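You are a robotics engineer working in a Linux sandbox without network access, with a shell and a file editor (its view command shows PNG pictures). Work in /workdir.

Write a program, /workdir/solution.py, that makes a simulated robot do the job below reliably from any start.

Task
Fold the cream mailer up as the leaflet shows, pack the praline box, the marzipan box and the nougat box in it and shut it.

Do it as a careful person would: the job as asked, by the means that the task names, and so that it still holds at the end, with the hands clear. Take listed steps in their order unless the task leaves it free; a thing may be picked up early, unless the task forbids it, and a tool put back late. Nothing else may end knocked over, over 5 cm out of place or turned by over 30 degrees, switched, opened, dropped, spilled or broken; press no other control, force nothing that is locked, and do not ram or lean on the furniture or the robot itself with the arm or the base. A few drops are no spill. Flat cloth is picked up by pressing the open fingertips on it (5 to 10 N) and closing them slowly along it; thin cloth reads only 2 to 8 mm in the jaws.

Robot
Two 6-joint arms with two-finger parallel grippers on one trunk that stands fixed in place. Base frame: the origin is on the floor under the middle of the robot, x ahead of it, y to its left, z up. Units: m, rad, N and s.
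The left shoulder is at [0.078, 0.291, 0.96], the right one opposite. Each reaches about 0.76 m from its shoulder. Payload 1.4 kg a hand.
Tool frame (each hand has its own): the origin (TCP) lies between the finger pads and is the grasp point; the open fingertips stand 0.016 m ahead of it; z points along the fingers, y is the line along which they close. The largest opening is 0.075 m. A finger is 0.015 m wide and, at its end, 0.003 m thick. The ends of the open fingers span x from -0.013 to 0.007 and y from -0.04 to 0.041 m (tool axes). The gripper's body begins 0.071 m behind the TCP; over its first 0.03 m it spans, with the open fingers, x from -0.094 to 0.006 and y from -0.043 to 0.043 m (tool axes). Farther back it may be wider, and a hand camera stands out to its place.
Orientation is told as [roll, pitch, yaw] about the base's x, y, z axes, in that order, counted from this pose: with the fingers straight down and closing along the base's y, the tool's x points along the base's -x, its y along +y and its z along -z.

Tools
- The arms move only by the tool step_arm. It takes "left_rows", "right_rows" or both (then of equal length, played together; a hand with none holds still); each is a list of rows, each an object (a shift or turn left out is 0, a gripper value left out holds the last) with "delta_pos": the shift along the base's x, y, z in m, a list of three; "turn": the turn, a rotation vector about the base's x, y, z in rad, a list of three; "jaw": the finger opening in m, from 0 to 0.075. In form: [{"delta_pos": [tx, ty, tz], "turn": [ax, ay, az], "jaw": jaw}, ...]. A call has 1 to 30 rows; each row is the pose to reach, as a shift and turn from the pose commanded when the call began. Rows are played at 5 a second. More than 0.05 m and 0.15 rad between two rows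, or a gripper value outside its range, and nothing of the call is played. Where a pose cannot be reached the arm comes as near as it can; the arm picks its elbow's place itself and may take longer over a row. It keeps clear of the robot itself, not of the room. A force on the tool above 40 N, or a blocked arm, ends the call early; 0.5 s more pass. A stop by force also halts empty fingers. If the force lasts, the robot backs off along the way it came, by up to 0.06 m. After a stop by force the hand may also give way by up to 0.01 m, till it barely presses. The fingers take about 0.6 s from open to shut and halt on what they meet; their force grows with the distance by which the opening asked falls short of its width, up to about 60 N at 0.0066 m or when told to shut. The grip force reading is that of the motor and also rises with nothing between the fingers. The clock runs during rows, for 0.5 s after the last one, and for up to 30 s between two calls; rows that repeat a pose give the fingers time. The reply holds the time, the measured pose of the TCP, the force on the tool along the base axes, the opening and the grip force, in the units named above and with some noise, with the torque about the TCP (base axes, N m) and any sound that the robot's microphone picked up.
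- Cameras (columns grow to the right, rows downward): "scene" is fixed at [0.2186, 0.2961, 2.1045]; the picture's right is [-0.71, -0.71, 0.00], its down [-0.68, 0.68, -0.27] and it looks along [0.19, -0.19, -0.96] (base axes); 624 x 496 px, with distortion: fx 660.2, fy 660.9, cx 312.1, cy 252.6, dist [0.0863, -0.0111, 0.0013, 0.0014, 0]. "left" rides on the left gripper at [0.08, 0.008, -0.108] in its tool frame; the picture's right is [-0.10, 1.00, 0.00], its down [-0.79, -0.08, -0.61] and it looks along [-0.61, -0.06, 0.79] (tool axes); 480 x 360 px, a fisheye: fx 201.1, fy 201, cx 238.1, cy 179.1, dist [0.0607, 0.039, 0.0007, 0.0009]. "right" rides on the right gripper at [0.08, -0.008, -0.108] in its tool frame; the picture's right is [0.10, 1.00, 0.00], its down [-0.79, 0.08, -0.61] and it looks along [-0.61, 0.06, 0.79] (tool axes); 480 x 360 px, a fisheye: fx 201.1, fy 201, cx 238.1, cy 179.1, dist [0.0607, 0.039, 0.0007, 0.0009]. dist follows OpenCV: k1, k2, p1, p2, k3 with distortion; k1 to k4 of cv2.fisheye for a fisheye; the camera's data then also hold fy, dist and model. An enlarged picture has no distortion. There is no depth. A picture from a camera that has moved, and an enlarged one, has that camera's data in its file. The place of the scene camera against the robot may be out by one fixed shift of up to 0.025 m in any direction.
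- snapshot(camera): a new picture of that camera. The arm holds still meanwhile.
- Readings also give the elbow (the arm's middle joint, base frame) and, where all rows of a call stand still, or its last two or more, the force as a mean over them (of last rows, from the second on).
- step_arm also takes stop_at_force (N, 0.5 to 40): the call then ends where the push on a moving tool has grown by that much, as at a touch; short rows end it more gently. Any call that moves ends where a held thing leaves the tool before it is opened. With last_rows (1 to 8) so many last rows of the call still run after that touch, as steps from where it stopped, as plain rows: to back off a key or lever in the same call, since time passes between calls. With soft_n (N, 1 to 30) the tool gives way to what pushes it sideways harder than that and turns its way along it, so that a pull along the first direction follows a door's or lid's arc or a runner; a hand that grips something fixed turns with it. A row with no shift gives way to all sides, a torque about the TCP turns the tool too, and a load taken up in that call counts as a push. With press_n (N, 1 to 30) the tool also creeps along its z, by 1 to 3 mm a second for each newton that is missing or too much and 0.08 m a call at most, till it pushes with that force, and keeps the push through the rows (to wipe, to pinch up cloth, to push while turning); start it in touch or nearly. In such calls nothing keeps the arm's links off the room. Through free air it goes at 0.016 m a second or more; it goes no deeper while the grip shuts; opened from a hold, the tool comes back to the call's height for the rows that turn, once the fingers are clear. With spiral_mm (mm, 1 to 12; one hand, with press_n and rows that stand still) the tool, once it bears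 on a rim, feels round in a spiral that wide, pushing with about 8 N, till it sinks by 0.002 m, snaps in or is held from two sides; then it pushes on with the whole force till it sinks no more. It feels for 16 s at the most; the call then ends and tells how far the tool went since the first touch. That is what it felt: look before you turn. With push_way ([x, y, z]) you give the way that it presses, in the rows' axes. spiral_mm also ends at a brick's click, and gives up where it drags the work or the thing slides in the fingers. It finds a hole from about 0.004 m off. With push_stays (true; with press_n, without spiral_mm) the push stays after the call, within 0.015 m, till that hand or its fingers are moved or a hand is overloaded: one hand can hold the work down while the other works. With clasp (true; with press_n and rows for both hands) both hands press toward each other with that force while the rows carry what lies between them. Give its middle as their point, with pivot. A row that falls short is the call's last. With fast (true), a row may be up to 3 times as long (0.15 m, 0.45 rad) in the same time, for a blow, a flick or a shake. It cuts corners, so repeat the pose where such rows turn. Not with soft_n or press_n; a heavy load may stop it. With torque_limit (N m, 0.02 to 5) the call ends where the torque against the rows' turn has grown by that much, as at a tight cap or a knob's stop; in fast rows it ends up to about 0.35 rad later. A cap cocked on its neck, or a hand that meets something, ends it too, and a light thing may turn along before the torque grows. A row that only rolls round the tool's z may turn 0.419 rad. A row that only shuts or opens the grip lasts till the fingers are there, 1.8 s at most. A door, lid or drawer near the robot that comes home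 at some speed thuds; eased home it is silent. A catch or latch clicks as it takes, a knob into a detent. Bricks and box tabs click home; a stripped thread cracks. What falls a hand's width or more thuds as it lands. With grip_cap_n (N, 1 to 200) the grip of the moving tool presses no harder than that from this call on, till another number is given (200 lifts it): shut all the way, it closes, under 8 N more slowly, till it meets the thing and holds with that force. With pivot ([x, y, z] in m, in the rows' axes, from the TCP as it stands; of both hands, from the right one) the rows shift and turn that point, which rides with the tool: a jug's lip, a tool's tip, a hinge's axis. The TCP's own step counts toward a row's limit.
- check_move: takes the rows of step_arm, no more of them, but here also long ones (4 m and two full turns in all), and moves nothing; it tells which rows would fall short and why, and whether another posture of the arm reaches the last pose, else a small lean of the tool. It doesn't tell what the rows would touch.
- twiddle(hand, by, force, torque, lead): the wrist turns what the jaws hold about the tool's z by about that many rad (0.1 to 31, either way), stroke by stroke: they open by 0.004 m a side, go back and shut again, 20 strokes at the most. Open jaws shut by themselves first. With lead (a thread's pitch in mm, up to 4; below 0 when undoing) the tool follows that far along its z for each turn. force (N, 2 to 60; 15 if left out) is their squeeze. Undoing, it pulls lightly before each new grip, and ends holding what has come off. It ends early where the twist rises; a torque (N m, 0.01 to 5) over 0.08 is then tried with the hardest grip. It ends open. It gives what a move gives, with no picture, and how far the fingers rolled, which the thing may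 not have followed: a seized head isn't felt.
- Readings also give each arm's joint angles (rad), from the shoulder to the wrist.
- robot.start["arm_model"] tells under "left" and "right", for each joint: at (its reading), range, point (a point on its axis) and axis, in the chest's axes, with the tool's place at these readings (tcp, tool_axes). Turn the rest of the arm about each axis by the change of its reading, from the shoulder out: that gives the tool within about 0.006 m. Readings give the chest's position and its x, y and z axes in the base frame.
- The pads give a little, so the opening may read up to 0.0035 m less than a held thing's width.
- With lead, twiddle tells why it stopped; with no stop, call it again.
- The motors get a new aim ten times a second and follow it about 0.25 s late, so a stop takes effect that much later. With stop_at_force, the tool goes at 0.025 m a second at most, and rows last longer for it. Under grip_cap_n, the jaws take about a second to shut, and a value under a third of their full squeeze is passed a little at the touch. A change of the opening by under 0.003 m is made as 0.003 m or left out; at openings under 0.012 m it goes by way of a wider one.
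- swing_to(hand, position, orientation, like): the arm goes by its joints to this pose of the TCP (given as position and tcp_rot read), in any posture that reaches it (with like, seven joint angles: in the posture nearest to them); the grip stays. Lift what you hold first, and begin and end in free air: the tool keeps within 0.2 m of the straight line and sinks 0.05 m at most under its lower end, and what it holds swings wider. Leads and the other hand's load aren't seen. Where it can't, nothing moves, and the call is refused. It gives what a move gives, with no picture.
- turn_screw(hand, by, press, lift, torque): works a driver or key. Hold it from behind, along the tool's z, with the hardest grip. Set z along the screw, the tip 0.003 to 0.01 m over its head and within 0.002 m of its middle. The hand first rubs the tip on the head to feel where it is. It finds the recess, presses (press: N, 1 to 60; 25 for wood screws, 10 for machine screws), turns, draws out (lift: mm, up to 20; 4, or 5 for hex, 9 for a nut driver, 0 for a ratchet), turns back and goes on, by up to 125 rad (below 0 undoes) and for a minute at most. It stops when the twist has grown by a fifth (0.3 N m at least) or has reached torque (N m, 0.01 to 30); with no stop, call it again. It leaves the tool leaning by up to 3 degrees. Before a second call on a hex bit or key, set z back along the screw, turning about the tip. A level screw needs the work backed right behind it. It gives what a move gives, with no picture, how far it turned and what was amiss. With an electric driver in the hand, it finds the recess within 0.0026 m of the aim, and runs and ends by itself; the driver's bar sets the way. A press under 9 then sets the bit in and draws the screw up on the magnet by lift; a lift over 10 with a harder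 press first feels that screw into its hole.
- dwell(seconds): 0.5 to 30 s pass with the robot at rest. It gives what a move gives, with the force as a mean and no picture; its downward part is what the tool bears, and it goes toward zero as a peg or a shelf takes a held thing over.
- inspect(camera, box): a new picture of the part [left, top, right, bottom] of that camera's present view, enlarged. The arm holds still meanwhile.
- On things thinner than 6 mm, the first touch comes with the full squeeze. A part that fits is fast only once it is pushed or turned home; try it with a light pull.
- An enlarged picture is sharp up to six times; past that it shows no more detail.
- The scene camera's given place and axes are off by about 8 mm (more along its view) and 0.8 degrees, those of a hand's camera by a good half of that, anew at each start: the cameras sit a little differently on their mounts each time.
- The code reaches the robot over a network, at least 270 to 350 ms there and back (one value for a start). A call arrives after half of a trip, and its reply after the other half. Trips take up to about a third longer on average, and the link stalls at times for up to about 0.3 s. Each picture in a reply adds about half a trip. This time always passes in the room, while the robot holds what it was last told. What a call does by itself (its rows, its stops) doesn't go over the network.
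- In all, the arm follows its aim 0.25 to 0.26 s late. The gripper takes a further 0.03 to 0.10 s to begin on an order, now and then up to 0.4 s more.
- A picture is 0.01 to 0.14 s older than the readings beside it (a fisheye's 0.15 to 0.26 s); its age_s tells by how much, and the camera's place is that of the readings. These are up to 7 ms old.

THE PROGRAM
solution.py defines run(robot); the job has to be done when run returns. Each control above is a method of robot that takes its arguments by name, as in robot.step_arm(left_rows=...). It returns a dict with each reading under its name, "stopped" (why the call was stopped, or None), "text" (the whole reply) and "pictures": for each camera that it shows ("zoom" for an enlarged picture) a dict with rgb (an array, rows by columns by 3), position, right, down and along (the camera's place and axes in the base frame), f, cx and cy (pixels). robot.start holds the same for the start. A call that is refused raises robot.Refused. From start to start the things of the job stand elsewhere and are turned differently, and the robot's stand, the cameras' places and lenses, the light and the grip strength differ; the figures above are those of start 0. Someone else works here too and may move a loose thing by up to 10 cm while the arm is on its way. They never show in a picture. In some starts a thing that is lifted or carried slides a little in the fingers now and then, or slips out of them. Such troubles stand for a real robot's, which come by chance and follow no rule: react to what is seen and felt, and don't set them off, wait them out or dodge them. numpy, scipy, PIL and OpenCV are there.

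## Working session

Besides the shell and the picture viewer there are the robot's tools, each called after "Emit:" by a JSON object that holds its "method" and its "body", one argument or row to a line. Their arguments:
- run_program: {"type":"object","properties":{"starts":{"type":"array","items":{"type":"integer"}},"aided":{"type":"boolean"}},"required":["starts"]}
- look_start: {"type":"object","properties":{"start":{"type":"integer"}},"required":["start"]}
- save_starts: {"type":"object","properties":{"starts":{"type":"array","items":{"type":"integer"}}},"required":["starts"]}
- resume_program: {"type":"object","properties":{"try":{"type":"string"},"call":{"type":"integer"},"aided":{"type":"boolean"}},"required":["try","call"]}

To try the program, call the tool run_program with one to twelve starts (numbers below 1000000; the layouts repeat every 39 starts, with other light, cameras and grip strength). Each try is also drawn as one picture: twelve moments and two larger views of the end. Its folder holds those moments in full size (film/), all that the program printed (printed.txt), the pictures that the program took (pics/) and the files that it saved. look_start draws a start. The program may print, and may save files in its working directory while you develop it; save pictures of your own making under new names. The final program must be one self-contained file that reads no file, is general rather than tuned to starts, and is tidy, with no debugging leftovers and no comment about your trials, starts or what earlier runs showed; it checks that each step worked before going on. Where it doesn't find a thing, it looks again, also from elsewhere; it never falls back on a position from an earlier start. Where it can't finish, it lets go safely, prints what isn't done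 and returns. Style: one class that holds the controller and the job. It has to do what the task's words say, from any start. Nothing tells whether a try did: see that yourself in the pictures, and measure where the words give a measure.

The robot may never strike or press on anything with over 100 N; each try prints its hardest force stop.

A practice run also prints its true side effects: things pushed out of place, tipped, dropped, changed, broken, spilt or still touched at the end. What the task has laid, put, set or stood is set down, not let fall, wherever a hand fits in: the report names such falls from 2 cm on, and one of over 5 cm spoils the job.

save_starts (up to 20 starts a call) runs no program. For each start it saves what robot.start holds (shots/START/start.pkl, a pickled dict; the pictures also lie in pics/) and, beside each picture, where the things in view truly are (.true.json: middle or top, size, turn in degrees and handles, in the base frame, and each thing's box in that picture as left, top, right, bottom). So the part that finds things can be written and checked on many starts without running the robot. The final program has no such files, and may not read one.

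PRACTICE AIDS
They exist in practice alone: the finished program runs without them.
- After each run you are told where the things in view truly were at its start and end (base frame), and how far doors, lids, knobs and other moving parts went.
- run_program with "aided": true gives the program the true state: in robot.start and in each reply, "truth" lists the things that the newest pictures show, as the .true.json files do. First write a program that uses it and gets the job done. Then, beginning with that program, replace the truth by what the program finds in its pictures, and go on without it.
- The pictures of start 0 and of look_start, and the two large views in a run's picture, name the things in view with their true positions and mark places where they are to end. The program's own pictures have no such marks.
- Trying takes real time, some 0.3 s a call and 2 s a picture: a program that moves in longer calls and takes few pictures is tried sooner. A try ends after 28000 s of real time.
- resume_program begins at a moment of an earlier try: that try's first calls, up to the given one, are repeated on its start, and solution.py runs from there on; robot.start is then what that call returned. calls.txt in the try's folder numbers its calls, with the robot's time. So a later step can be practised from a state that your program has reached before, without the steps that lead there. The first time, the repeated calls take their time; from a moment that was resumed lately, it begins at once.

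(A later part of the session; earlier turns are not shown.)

```bash
cd /workdir; sed -n 1,520p dev/job.py
```

```text
"""Fold the mailer as its leaflet shows, pack the three treat boxes and shut it."""
from collections import Counter
from itertools import product

import cv2
import numpy as np
from scipy.spatial import cKDTree
from scipy.spatial.transform import Rotation, Slerp

HANDS = ("left", "right")
TABLE = 0.72
UP = np.array([0.0, 0.0, 1.0])
TIP = np.array([0.0, 0.0, 0.016])
DOWNWARD = np.diag([-1.0, 1.0, -1.0])
JOINTS = [0, 1, 3, 4, 5, 6]
STIFFNESS = np.array([80.0, 80.0, 80.0, 12.0, 10.0, 10.0])
FRICTION_LAG = np.array([4.0, 13.0, 8.0, 10.0, 9.0, 7.0]) * 1e-3
UNSEEN_GIVE = np.array([0.0, 0.0, 0.0, 0.01, 0.01, 0.01])
HALF_CARD = 0.0015
OTHER = {"left": "right", "right": "left"}
SIGN = {"left": -1, "right": 1}
SIDE = (" outer", " top", " inner")
EARS = (" front ear", " back ear")
OPEN = 0.03
FLOOR_SPOTS = sorted(product((0, -30, 30, -60, 60), (0, -22, 22, -42, 42)), key=lambda spot: np.hypot(*spot))
HOLD_WAYS = sorted(product((0, -30, 30, -60, 60, -90, 90, -120, 120), (0, 12, -12, 23, -23, 33, -33), (0, -10, -20, -30, 10)),
                   key=lambda way: np.hypot(*way[1:]))
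# Rolling a side up: its three creases' angles, the finger's distance down the inner wall, the hand's lean.
SIDE_ROLL = ((14, 3, 3, 47, 55), (40, 8, 8, 46, 50), (65, 8, 8, 44, 44), (90, 12, 8, 42, 35), (90, 44, 13, 42, 24),
             (90, 74, 14, 42, 12), (90, 86, 30, 42, 6), (90, 90, 50, 43, 2), (90, 88, 72, 45, 0))
ELASTIC = 11.0
KEPT = 0.6
SLIP = 0.45
YIELD = 18.0
EAR_PEAK = 156.0
WING_UP = 92.0
# Leading the back wall over: its angle, and those of the lid, the wing and the ears that the table bends.
BACK_COURSE = ((35, 0, 25, 0), (70, 0, 5, 0), (100, 0, 0, 0), (134, -34, -8, 0), (162, -62, -15, -75))
# The lid's flaps: the least angle at which each goes into the box, and how far it is swung over.
FLAPS = {"tuck": (68, 164), "left wing": (83, 165), "right wing": (83, 165)}
MOST_TRIES = 6
ROOMY = 12.0
HOOK = 28.0
TREATS = {"praline box": (0.020, 0.037, 0.0095), "marzipan box": (0.020, 0.038, 0.0085), "nougat box": (0.019, 0.036, 0.0085)}
SLOT = {"praline box": -46, "marzipan box": 46, "nougat box": 0}
GENTLE = 10.0
BOARD = 0.01
# Ways to look at something: distance, lean back, lean outward, turn about the fingers.
PARKS = [(0.26, 12, 38), (0.28, 0, 32), (0.28, 26, 44)]
SURVEY_WAYS = [(0.24, 0, 10, 0), (0.17, 8, 8, 0), (0.13, 15, 20, 70), (0.13, 25, -10, -35), (0.14, 15, 45, 0)]
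LOOKOUTS = [(0.25, 0.52, 0), (0.32, 0.2, 0), (0.4, 0.1, 14)]
VIAS = [(0, 0.1, 0.24), (-0.06, 0.2, 0.2), (-0.08, 0.1, 0.3)]
SEARCH_SPOTS = [(0.47, -0.22), (0.36, -0.24), (0.58, -0.2), (0.45, -0.05), (0.47, -0.36), (0.42, 0.12)]

g=lambda v:','.join(f'{x:.0f}' for x in v)


def turn(vector):
    return cv2.Rodrigues(np.asarray(vector, float))[0]


def linked(axes, points, angles, parents):
    """Rotations and shifts of links that each turn about a line on their parent; the first has none."""
    skew = axes[:, [[0, 2, 1], [2, 0, 0], [1, 0, 0]]] * [[0, -1, 1], [1, 0, -1], [-1, 1, 0]]
    change = np.sin(angles)[:, None, None] * skew + (1 - np.cos(angles))[:, None, None] * (skew @ skew)
    poses = np.zeros((len(axes), 4, 4))
    poses[:, :3] = np.concatenate([change, -change @ points[..., None]], 2)
    poses += np.eye(4)
    for k in range(1, len(poses)):
        poses[k] = poses[parents[k]] @ poses[k]
    return poses[:, :3, :3], poses[:, :3, 3]


def turn_of(matrix):
    return Rotation.from_matrix(matrix).as_rotvec()


def unit(vector):
    return vector / np.linalg.norm(vector, axis=-1, keepdims=True)


def wrapped(angle):
    return (angle + np.pi) % (2 * np.pi) - np.pi


def sind(angle):
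    return np.sin(np.radians(angle))


def cosd(angle):
    return np.cos(np.radians(angle))


def make_panels():
    """The blank in mm, u to the right and v toward the lid: parent, hinge point, hinge axis, outline."""
    def whole(half):
        return half + [(-u, v) for u, v in half[::-1]]

    notch = [(11 * cosd(a), -117.8 + 11 * sind(a)) for a in (0, 30, 60)]
    tuck = [(73.5, 221.2), (73.5, 258.4), (71.8, 266.6), (67, 273.9), (59.6, 278.8), (51.3, 280.4)]
    ear = [(85, 57.8), (133.1, 57.8), (137.2, 62), (137.2, 100), (111.7, 114.3), (85, 115.6)]
    outer = [(88.3, 54.3), (95, 56), (153, 56), (153, -56), (95, -56), (88.3, -54.3)]
    top = [(151.3, 52), (158.1, 52), (158.1, -52), (151.3, -52)]
    inner = [(158.1, 51.6), (221.7, 48.6), (221.7, -48.6), (158.1, -51.6)]
    wing = [(77, 120.6), (85.7, 121.8), (95, 125.2), (105.2, 131.6), (115.6, 141.5), (125, 153),
            (132.9, 165.3), (132.9, 197.3), (77, 217.3)]
    panels = {
        "floor": (None, (0, 0), (1, 0), whole([(88.3, -54), (88.3, 54)])),
        "front": ("floor", (0, -54), (-1, 0), whole([(86.7, -54), (86.7, -117.8)] + notch)),
        "back": ("floor", (0, 54), (1, 0), whole([(86.7, 54), (86.7, 118)])),
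        "lid": ("back", (0, 117.4), (1, 0), whole([(78.7, 117.4), (78.7, 222.8)])),
        "tuck": ("lid", (0, 221.2), (1, 0), whole(tuck)),
    }
    for s, side in ((1, "right"), (-1, "left")):
        for name, parent, hinge, outline, flip in (
                ("front ear", "front", 85, ear, -1), ("back ear", "back", 85, ear, 1),
                ("outer", "floor", 88.3, outer, 1), ("top", side + " outer", 151.3, top, 1),
                ("inner", side + " top", 158.1, inner, 1), ("wing", "lid", 77, wing, 1)):
            panels[side + " " + name] = (parent, (s * hinge, 0), (0, -s), [(s * u, flip * v) for u, v in outline])
    return panels


def outer_edge(name):
    """The way out from a panel's crease, how far its outer edge lies that way, and the crease's point behind its middle."""
    _, hinge, axis, outline = PANELS[name]
    out = np.array([-axis[1], axis[0], 0.0])
    far = (np.array(outline) - hinge) @ out[:2]
    return out, far.max(), np.r_[np.array(outline)[far == far.max()].mean(0), 0] - far.max() * out


def raster(outlines, holes=()):
    mask = np.zeros((960, 1040), np.uint8)
    for value, shapes in ((1, outlines), (0, holes)):
        for shape in shapes:
            cv2.fillPoly(mask, [np.int32((np.array(shape) + [260, 160]) * 32)], value, shift=4)
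    return mask


def look_up(table, uv, *index):
    row = np.minimum(np.maximum(uv[..., 1] * 2000 + 320.5, 0), 959).astype(int)
    col = np.minimum(np.maximum(uv[..., 0] * 2000 + 520.5, 0), 1039).astype(int)
    return table[index + (row, col)]


def covered(mask, uv, *index):
    return look_up(mask, uv, *index) > 0


def make_hand():
    """Points on the shut hand in its own axes, and the side to which each moves as the fingers open."""
    points = []
    for z in (16, 11, 5, -1, -8, -15, -23, -32, -42, -53):
        back = np.interp(z, (-54, -49, -40, -21, 16), (-96, -75, -57, -39, -7))
        thick = np.interp(z, (-64, -40, -11, 16), (24, 18.6, 6.6, 2))
        points += [(x, s * y, z, s) for x in np.linspace(back, 6.5, 3 + int(-back / 11)) for s in (1, -1) for y in (0, thick)]
    points += [(x, y, z, 0) for x in np.linspace(-96, 6, 8) for y in np.linspace(-46, 46, 7) for z in (-60, -72, -85)
               if z != -72 or abs(y) == 46 or x in (-96, 6)]
    points += [(-44 + 29 * cosd(a), 29 * sind(a), z, 0) for a in range(0, 360, 45) for z in range(-100, -170, -16)]
    points += [(x, 0, -125, 0) for x in range(-10, 70, 12)]
    points += [(85 + x, y, -115 + z, 0) for x, y, z in product((-18, 0, 18), (-22, 0, 22), (-18, 0, 18))]
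    points = np.array(points)
    return points[:, :3] / 1000, np.outer(points[:, 3], (0, 0.5, 0))


def make_edges():
    """Points along the cut edges and the creases: panel, whether on a crease, place, direction along and out of the panel."""
    found = []
    for k, outline in [(k, PANELS[name][3]) for k, name in enumerate(NAMES)] + [(0, slot) for slot in SLOTS]:
        corners = np.array(outline, float) / 1000
        for a, b in zip(corners, np.roll(corners, -1, 0)):
            along, count = unit(b - a), round(np.linalg.norm(b - a) / 0.0035)
            for i in range(count):
                point = a + (b - a) * (i + 0.5) / count
                for out in (along[::-1] * (1, -1), along[::-1] * (-1, 1)):
                    crease = k > 0 and abs((point - HINGES[k, :2]) @ out) < 1e-6 and out @ outer_edge(NAMES[k])[0][:2] < -0.99
                    if crease or covered(BLANK, point - 0.0012 * out) and not covered(BLANK, point + 0.0009 * out):
                        found.append((k, crease, *point, 0, *along, 0, *out, 0))
    found = np.array(found)
    return found[:, 0].astype(int), found[:, 1] > 0, found[:, 2:5], found[:, 5:8], found[:, 8:]


PANELS = make_panels()
NAMES = list(PANELS)
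SLOTS = [[(a * u, b * v) for u, v in ((80.6, 17), (85.6, 17), (85.6, 40.2), (80.6, 40.2))]
         for a in (1, -1) for b in (1, -1)]
HINGES = np.array([np.r_[PANELS[name][1], 0] / 1000 for name in NAMES])
AXES = np.array([np.r_[PANELS[name][2], 0.0] for name in NAMES])
SPRING = np.array([2.4e-3 * np.ptp(np.array(PANELS[name][3]) @ PANELS[name][2]) for name in NAMES])
MASKS = np.array([raster([PANELS[name][3]]) for name in NAMES])
BLANK = raster([PANELS[name][3] for name in NAMES], SLOTS)
GAPS = np.array([np.uint8(np.minimum(cv2.distanceTransform(1 - mask, cv2.DIST_L2, 5), 255)) for mask in MASKS])
HAND, HAND_SIDE = make_hand()
FROM_TIP = np.r_[(TIP[2] - HAND[:, 2]) * 1000, np.full(200, 1e3)]
BALL = unit(np.array([p for p in np.ndindex(3, 3, 3) if p.count(1) in (0, 2)]) - 1.0)
PLATFORM = (np.array([-0.1, 0.0, 0.5]), 0.0, np.array([0.262, 0.6, 0.367]))
EDGE_PANEL, EDGE_CREASE, EDGE_POINT, EDGE_ALONG, EDGE_OUT = make_edges()
PARENTS = np.array([0] + [NAMES.index(PANELS[name][0]) for name in NAMES[1:]])

# What is estimated: each arm's errors (joint offsets, shift and tilt of its base, twist of its camera,
# and the small turn and shift that differ from pose to pose), the mailer's place and each crease's angle.
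ARM = {"left": slice(0, 21), "right": slice(21, 42)}
ARM_SPREAD = np.array([0.012, 0.02, 0.02, 0.05, 0.02, 0.06] + [0.007] * 3 + [0.012] * 3 + [0.004] * 3
                      + [0.003] * 3 + [0.001] * 3)
PLACE = slice(42, 45)
FOLD = slice(45, 45 + len(NAMES))
CARRIES = np.eye(len(NAMES), dtype=bool)
for child in range(len(NAMES) - 1, 0, -1):
    CARRIES[PARENTS[child]] |= CARRIES[child]


def project(view, points):
    local = (points - view["place"]) @ view["axes"]
    x, y, z = np.moveaxis(local, -1, 0)
    k = view.get("dist")
    if view.get("model") == "fisheye":
        r = np.hypot(x, y) + 1e-12
        t = np.arctan2(r, z)
        gain = t * (1 + k[0] * t ** 2 + k[1] * t ** 4 + k[2] * t ** 6 + k[3] * t ** 8) / r
        x, y = x * gain, y * gain
    else:
        x, y = x / np.maximum(z, 1e-3), y / np.maximum(z, 1e-3)
        if k is not None:
            r2 = np.minimum(x * x + y * y, 2.0)
            gain = 1 + k[0] * r2 + k[1] * r2 ** 2 + k[4] * r2 ** 3
            x, y = (x * gain + 2 * k[2] * x * y + k[3] * (r2 + 2 * x * x),
                    y * gain + k[2] * (r2 + 2 * y * y) + 2 * k[3] * x * y)
    return np.stack([view["f"] * x + view["cx"], view.get("fy", view["f"]) * y + view["cy"]], -1)


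def sample(image, pixels):
    grid = np.ascontiguousarray(pixels, np.float32).reshape(len(pixels), -1, 2)
    values = cv2.remap(image, grid, None, cv2.INTER_LINEAR, borderMode=cv2.BORDER_REPLICATE)
    return values.reshape(pixels.shape[:-1] + image.shape[2:])


class Setback(Exception):
    """A step cannot go on as planned."""


class MailerJob:
    def __init__(self, robot):
        self.robot = robot
        self.reading = robot.start
        self.state = np.zeros(FOLD.stop)
        self.cov = np.diag(np.r_[ARM_SPREAD, ARM_SPREAD, 1.0, 1.0, 1.0, np.full(len(NAMES), 1e-4)] ** 2)
        self.chain, self.mount, self.lens = {}, {}, {}
        self.sent, self.last, self.jaw, self.trim = {}, {}, {}, {}
        self.blocks = {"platform": PLATFORM}
        self.rests = dict.fromkeys(NAMES, 0.0)
        self.held, self.carried = {}, None
        self.table_edge = 0.31
        self.wood = {}
        self.latched, self.packed, self.clicks = set(), set(), 0
        self.seen = np.zeros(len(NAMES))
        self.lag = {hand: np.array([FRICTION_LAG, FRICTION_LAG]) for hand in HANDS}
        for hand in HANDS:
            self.learn_arm(hand)
            self.resync(hand)

    # ---- the arms ----

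    def learn_arm(self, hand):
        start = self.robot.start
        model, picture = start["arm_model"][hand], start["pictures"][hand]
        chest = np.array(start["chest position"])
        self.chain[hand] = dict(
            at=np.array(model["at"])[JOINTS], limits=np.array(model["range"])[JOINTS],
            points=np.array(model["point"])[JOINTS] + chest, axes=unit(np.array(model["axis"])[JOINTS]),
            tcp=np.array(model["tcp"]) + chest, tool=turn(turn_of(np.array(model["tool_axes"]).T)),
            rest=np.array([0.6 if hand == "left" else -0.6, 0.5, 1.2, 0.8, 1.57, 0.0]))
        place, axes = self.read_pose(hand)
        camera = np.c_[picture["right"], picture["down"], picture["along"]]
        self.mount[hand] = self.lens[hand] = (axes.T @ (picture["position"] - place), turn(turn_of(axes.T @ camera)))

    def read_pose(self, hand):
        axes = Rotation.from_euler("xyz", self.reading[hand + "_tcp_rot"]).as_matrix() @ DOWNWARD
        return np.array(self.reading[hand + "_position"]), axes

    def read_joints(self, hand):
        guess = np.array(self.reading[hand + "_joint angles"])[JOINTS]
        return self.inverse(hand, *self.read_pose(hand), guess)[0]

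    def forward(self, hand, q):
        chain = self.chain[hand]
        rots, shifts = linked(chain["axes"], chain["points"], q - chain["at"], range(-1, 5))
        points, axes = ((rots @ chain[key][..., None])[..., 0] for key in ("points", "axes"))
        return rots[-1] @ chain["tcp"] + shifts[-1], rots[-1] @ chain["tool"], points + shifts, axes

    def inverse(self, hand, place, axes, q):
        limits = self.chain[hand]["limits"]
        for _ in range(40):
            here, rot, points, hinges = self.forward(hand, q)
            error = np.concatenate([place - here, 0.2 * cv2.Rodrigues(axes @ rot.T)[0].ravel()])
            if np.abs(error).max() < 1e-5:
                break
            jac = np.concatenate([np.cross(hinges, here - points), 0.2 * hinges], 1).T
            step = jac.T @ np.linalg.solve(jac @ jac.T + 1e-5 * np.eye(6), error)
            q = np.clip(q + step * min(1, 0.4 / np.abs(step).max()), limits[:, 0] - 0.1, limits[:, 1] + 0.1)
        return q, np.linalg.norm(error)

    def sag(self, hand, q):
        """How far the wrist hangs under the hand's weight without its motors telling."""
        place, axes, points, hinges = self.forward(hand, q)
        return UNSEEN_GIVE * (np.cross(hinges, place + axes @ (-0.03, 0, -0.12) - points) @ (-11 * UP))

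    def true_pose(self, hand, q, state=None):
        errors = (self.state if state is None else state)[ARM[hand]]
        place, axes = self.forward(hand, q + errors[:6] + self.sag(hand, q))[:2]
        base, tilt = self.chain[hand]["points"][0], turn(errors[9:12])
        tip = base + tilt @ (place + axes @ TIP - base) + errors[6:9] + errors[18:]
        axes = turn(errors[15:18]) @ tilt @ axes
        return tip - axes @ TIP, axes

    def joints_for(self, hand, place, axes, guess):
        """The readings at which the tool truly has this pose, and whether the arm gets there."""
        errors, limits = self.state[ARM[hand]], self.chain[hand]["limits"]
        base, tilt = self.chain[hand]["points"][0], turn(errors[9:12])
        tip = base + tilt.T @ (place + axes @ TIP - errors[6:9] - errors[18:] - base)
        axes = tilt.T @ turn(-errors[15:18]) @ axes
        q, miss = self.inverse(hand, tip - axes @ TIP, axes, guess + errors[:6])
        q = q - errors[:6] - self.sag(hand, q)
        return q, miss < 1e-3 and (q > limits[:, 0] + 0.02).all() and (q < limits[:, 1] - 0.02).all()

    def pose(self, hand):
        return self.true_pose(hand, self.read_joints(hand))

    def resync(self, hand):
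        self.sent[hand] = self.read_pose(hand)
        self.last[hand] = dict(q=self.read_joints(hand), jaw=self.reading[hand + "_width"], at=TIP, load=np.zeros(6),
                               way=np.zeros(6))
        self.jaw[hand], self.trim[hand] = self.last[hand]["jaw"], np.zeros(6)

    def plan(self, hand, aims, pace):
        """Rows of joint readings that lead through the aims: straight lines, or by the joints for a swing."""
        rows = [self.last[hand]]
        for aim in aims:
            old = rows[-1]
            place, axes = self.true_pose(hand, old["q"])
            at, load, jaw = aim.get("at", TIP), aim.get("load", np.zeros(6)), aim.get("jaw", old["jaw"])
            start = place + axes @ at
            end, twist = aim.get("point", start), turn_of(aim.get("axes", axes) @ axes.T)
            step = aim.get("pace", pace) / 1000
            count = max(np.linalg.norm(end - start) / step, np.linalg.norm(twist) / min(0.11, 0.03 + 4 * step),
                        np.linalg.norm((load - old["load"])[:3]) / 3, aim.get("rows", 1))
            if aim.get("swing"):
                goal = self.reach(hand, end - aim["axes"] @ at, aim["axes"], self.chain[hand]["rest"])
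                count = max(count, np.abs(goal - old["q"]) @ (14, 14, 10, 5, 5, 3) / 1.5, np.abs(goal - old["q"]).max() * 10)
            count = int(np.ceil(count - 1e-6))
            parts = np.arange(1, count + 1) / count
            if aim is aims[-1] and np.linalg.norm(end - start) / count > 0.007:
                parts = np.r_[parts[:-1], 1 - 0.4 / count, 1 - 0.12 / count, 1]
            for part in parts:
                if aim.get("swing"):
                    q = old["q"] + part * (goal - old["q"])
                else:
                    rot = turn(twist * part) @ axes
                    q = self.reach(hand, start + (end - start) * part - rot @ at, rot, rows[-1]["q"])
                rows.append(dict(q=q, at=at, load=old["load"] + (load - old["load"]) * part, folds=aim.get("folds", {}),
                                 jaw=old["jaw"] + (jaw - old["jaw"]) * part if aim.get("ease") else jaw,
                                 way=np.clip(rows[-1]["way"] + (q - rows[-1]["q"]) / 0.0015, -1, 1)))
        return rows

    def reach(self, hand, place, axes, guess):
        q, possible = self.joints_for(hand, place, axes, guess)
        if not possible:
            raise Setback(f"the {hand} hand cannot reach {np.round(place, 3)} {np.round(q, 2)}")
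        return q

    def leverage(self, hand, row):
        """How the row's tool point shifts and turns with each joint."""
        place, axes, points, hinges = self.forward(hand, row["q"])
        return np.c_[np.cross(hinges, place + axes @ row["at"] - points), hinges]

    def command(self, hand, row):
        """The pose to ask for so that the soft joints come to the row's readings and push with its load."""
        lag = row["way"] * np.where(row["way"] > 0, *self.lag[hand])
        give = self.leverage(hand, row) @ row["load"] / STIFFNESS
        q = row["q"] + give / max(1, np.abs(give).max() / 0.15) + lag + self.trim[hand]
        limits = self.chain[hand]["limits"]
        return self.forward(hand, np.clip(q, limits[:, 0] + 0.01, limits[:, 1] - 0.01))[:2]

    def force(self, hand):
        """The force that the tool exerts, from how far the joints stay behind their command."""
        row, q = self.last[hand], self.read_joints(hand)
        behind = self.inverse(hand, *self.sent[hand], q)[0] - q - row["way"] * np.where(row["way"] > 0, *self.lag[hand])
        weight = 1 / FRICTION_LAG
        return np.linalg.lstsq(self.leverage(hand, dict(row, q=q))[:, :3] * (weight / STIFFNESS)[:, None], behind * weight)[0]

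    def move(self, ways, pace=30, trimmed=False, cap=200):
        """Play each hand's aims; pace is the longest step of a row in mm, cap the hardest grip in N."""
        plans = {hand: self.plan(hand, aims, pace) for hand, aims in ways.items()}
        length, poses, steps = max(map(len, plans.values())), dict(self.sent), []
        for hand, rows in plans.items():
            rows += rows[-1:] * (length - len(rows))
            self.trim[hand] = self.trim[hand] * trimmed
        for i in range(1, length):
            before, poses = poses, {hand: self.command(hand, rows[i]) for hand, rows in plans.items()}
            gaps = {hand: (poses[hand][0] - before[hand][0], turn_of(poses[hand][1] @ before[hand][1].T)) for hand in plans}
            parts = 1 + int(max(max(np.linalg.norm(shift) / 0.046, np.linalg.norm(twist) / 0.14) for shift, twist in gaps.values()))
            for part in np.arange(1, parts + 1) / parts:
                steps.append({hand: (before[hand][0] + part * shift, turn(part * twist) @ before[hand][1], plans[hand][i])
                              for hand, (shift, twist) in gaps.items()})
        steps.append(steps[-1])
        for first in range(0, len(steps), 30):
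            self.play(steps[first:first + 30], cap)

    def travel(self, ways):
        """Move through free air, and learn from where the joints come to rest how much they stick."""
        before = {hand: self.last[hand]["q"] for hand in ways}
        self.move(ways)
        for hand in ways:
            row = self.last[hand]
            short = (row["q"] - self.read_joints(hand)) * row["way"]
            for j in np.flatnonzero(((row["q"] - before[hand]) * row["way"] > 0.04) & (np.abs(row["way"]) == 1)):
                shares = (0.4, 0.2) if row["way"][j] > 0 else (0.2, 0.4)
                self.lag[hand][:, j] = np.clip(self.lag[hand][:, j] + np.multiply(shares, np.clip(short[j], -0.01, 0.01)), 0, 0.03)

    def correct(self, hand, firm=None):
        """Trim the commands by what the joints fall short, except along a firm contact. Gives the miss in mm."""
        row = self.last[hand]
        short, lever = row["q"] - self.read_joints(hand), self.leverage(hand, row)[:, :3]
        if firm is not None:
            torque = lever @ firm
            short -= torque / STIFFNESS * (torque @ short) / (torque @ (torque / STIFFNESS))
        self.trim[hand] = np.clip(self.trim[hand] + short, -3 / STIFFNESS - 0.01, 3 / STIFFNESS + 0.01)
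        return np.linalg.norm(short @ lever) * 1000

    def steer(self, hand, aims, chunk=3, pace=8, within=2.0, tries=3, trimmed=False, cap=200):
        """Lead one hand through the aims in short stretches, correcting it by its readings."""
        for first in range(0, len(aims), chunk):
            stretch = aims[first:first + chunk]
            partner = {OTHER[hand]: [aim["partner"] for aim in stretch]} if "partner" in stretch[0] else {}
            self.move({hand: stretch} | partner, pace, trimmed or first > 0, cap)
            miss = self.correct(hand, stretch[-1].get("firm"))
        for _ in range(tries):
            if miss < within:
                break
            self.move({hand: [dict(aims[-1], swing=False, rows=1)]}, pace, True, cap)
            miss = self.correct(hand, aims[-1].get("firm"))

    def play(self, steps, cap):
        calls = {}
        for hand in steps[0]:
            (origin, basis), calls[hand + "_rows"] = self.sent[hand], []
            for place, axes, row in (step[hand] for step in steps):
                order = dict(delta_pos=(place - origin).tolist(), turn=turn_of(axes @ basis.T).tolist())
                if abs(row["jaw"] - self.jaw[hand]) >= 0.003:
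                    order["jaw"] = self.jaw[hand] = float(row["jaw"])
                calls[hand + "_rows"].append(order)
                self.sent[hand], self.last[hand] = (place, axes), dict(row, folds={})
                self.set_folds(row.get("folds", {}))
        self.reading = self.robot.step_arm(**calls, grip_cap_n=GENTLE if self.carried else cap)
        self.clicks += self.reading["text"].count("click")
        halted = [hand for hand in HANDS if self.reading["stopped"] or f"{hand} hand out of reach" in self.reading["text"]]
        for hand in halted:
            self.resync(hand)
        if halted:
            raise Setback(self.reading["stopped"] or f"the {halted[0]} hand fell short")

    # ---- the mailer's own frame: mm, u to its right, v toward its lid, heights above the table ----

    def fold(self, name):
        return float(np.degrees(self.state[FOLD][NAMES.index(name)]))

    def set_folds(self, folds):
        for name, angle in folds.items():
            self.state[FOLD][NAMES.index(name)] = np.radians(angle)

    def basis(self):
        return turn(UP * self.state[PLACE][2])

    def world(self, point):
        return np.r_[self.state[PLACE][:2], TABLE] + self.basis() @ point / 1000

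    def local(self, point):
        return (point - np.r_[self.state[PLACE][:2], TABLE]) @ self.basis() * 1000

    @staticmethod
    def attitude(heading=0.0, lean_u=0.0, lean_v=0.0):
        """Fingers down with the camera in front, turned by the heading, then the wrist leant toward u and v."""
        down = np.array([[0.0, -1.0, 0.0], [-1.0, 0.0, 0.0], [0.0, 0.0, -1.0]])
        return turn(np.radians([-lean_v, lean_u, 0])) @ turn(UP * np.radians(heading)) @ down

    def aim(self, point, axes=None, jaw=None, force=(0, 0, 0), torque=(0, 0, 0), at=(0, 0, 16), **more):
        """A waypoint: the tool's point `at` is to be at this point and exert this force and torque."""
        basis = self.basis()
        more.update(point=self.world(point), at=np.array(at) / 1000, load=np.r_[basis @ force, basis @ torque])
        if axes is not None:
            more["axes"] = basis @ axes
        if "firm" in more:
            more["firm"] = basis @ more["firm"]
        if jaw is not None:
            more["jaw"] = jaw / 1000
        return more

    # ---- seeing ----

    def frames(self, state=None):
        """Rotation and shift that carry each panel from the flat drawing to where it is."""
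        state = self.state if state is None else state
        (x, y, yaw), (rots, shifts) = state[PLACE], linked(AXES, HINGES, state[FOLD] * (np.arange(len(NAMES)) > 0), PARENTS)
        basis = turn(UP * yaw)
        return basis @ rots, shifts @ basis.T + (x, y, TABLE + HALF_CARD)

    def make_view(self, camera, picture):
        view = dict(picture, hand=camera if camera in HANDS else None, place=np.array(picture["position"]),
                    axes=turn(turn_of(np.c_[picture["right"], picture["down"], picture["along"]])))
        view["smooth"] = cv2.GaussianBlur(picture["rgb"].astype(np.float32), (0, 0), 0.7)
        if view["hand"]:
            axes = view["axes"] @ self.mount[camera][1].T
            view["q"] = self.inverse(camera, view["place"] - axes @ self.mount[camera][0], axes, self.last[camera]["q"])[0]
            view["jaw"] = self.reading[camera + "_width"]
            view["place"], view["axes"] = self.camera_pose(view, self.state)
        view["free"] = self.unhidden(view)
        return view

    def unhidden(self, view):
        """The pixels that neither the lens's rim nor an arm takes up."""
        free = np.zeros(view["rgb"].shape[:2], np.uint8)
        cv2.circle(free, (int(view["cx"]), int(view["cy"])), int(1.2 * view["f"]), 1, -1)
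```

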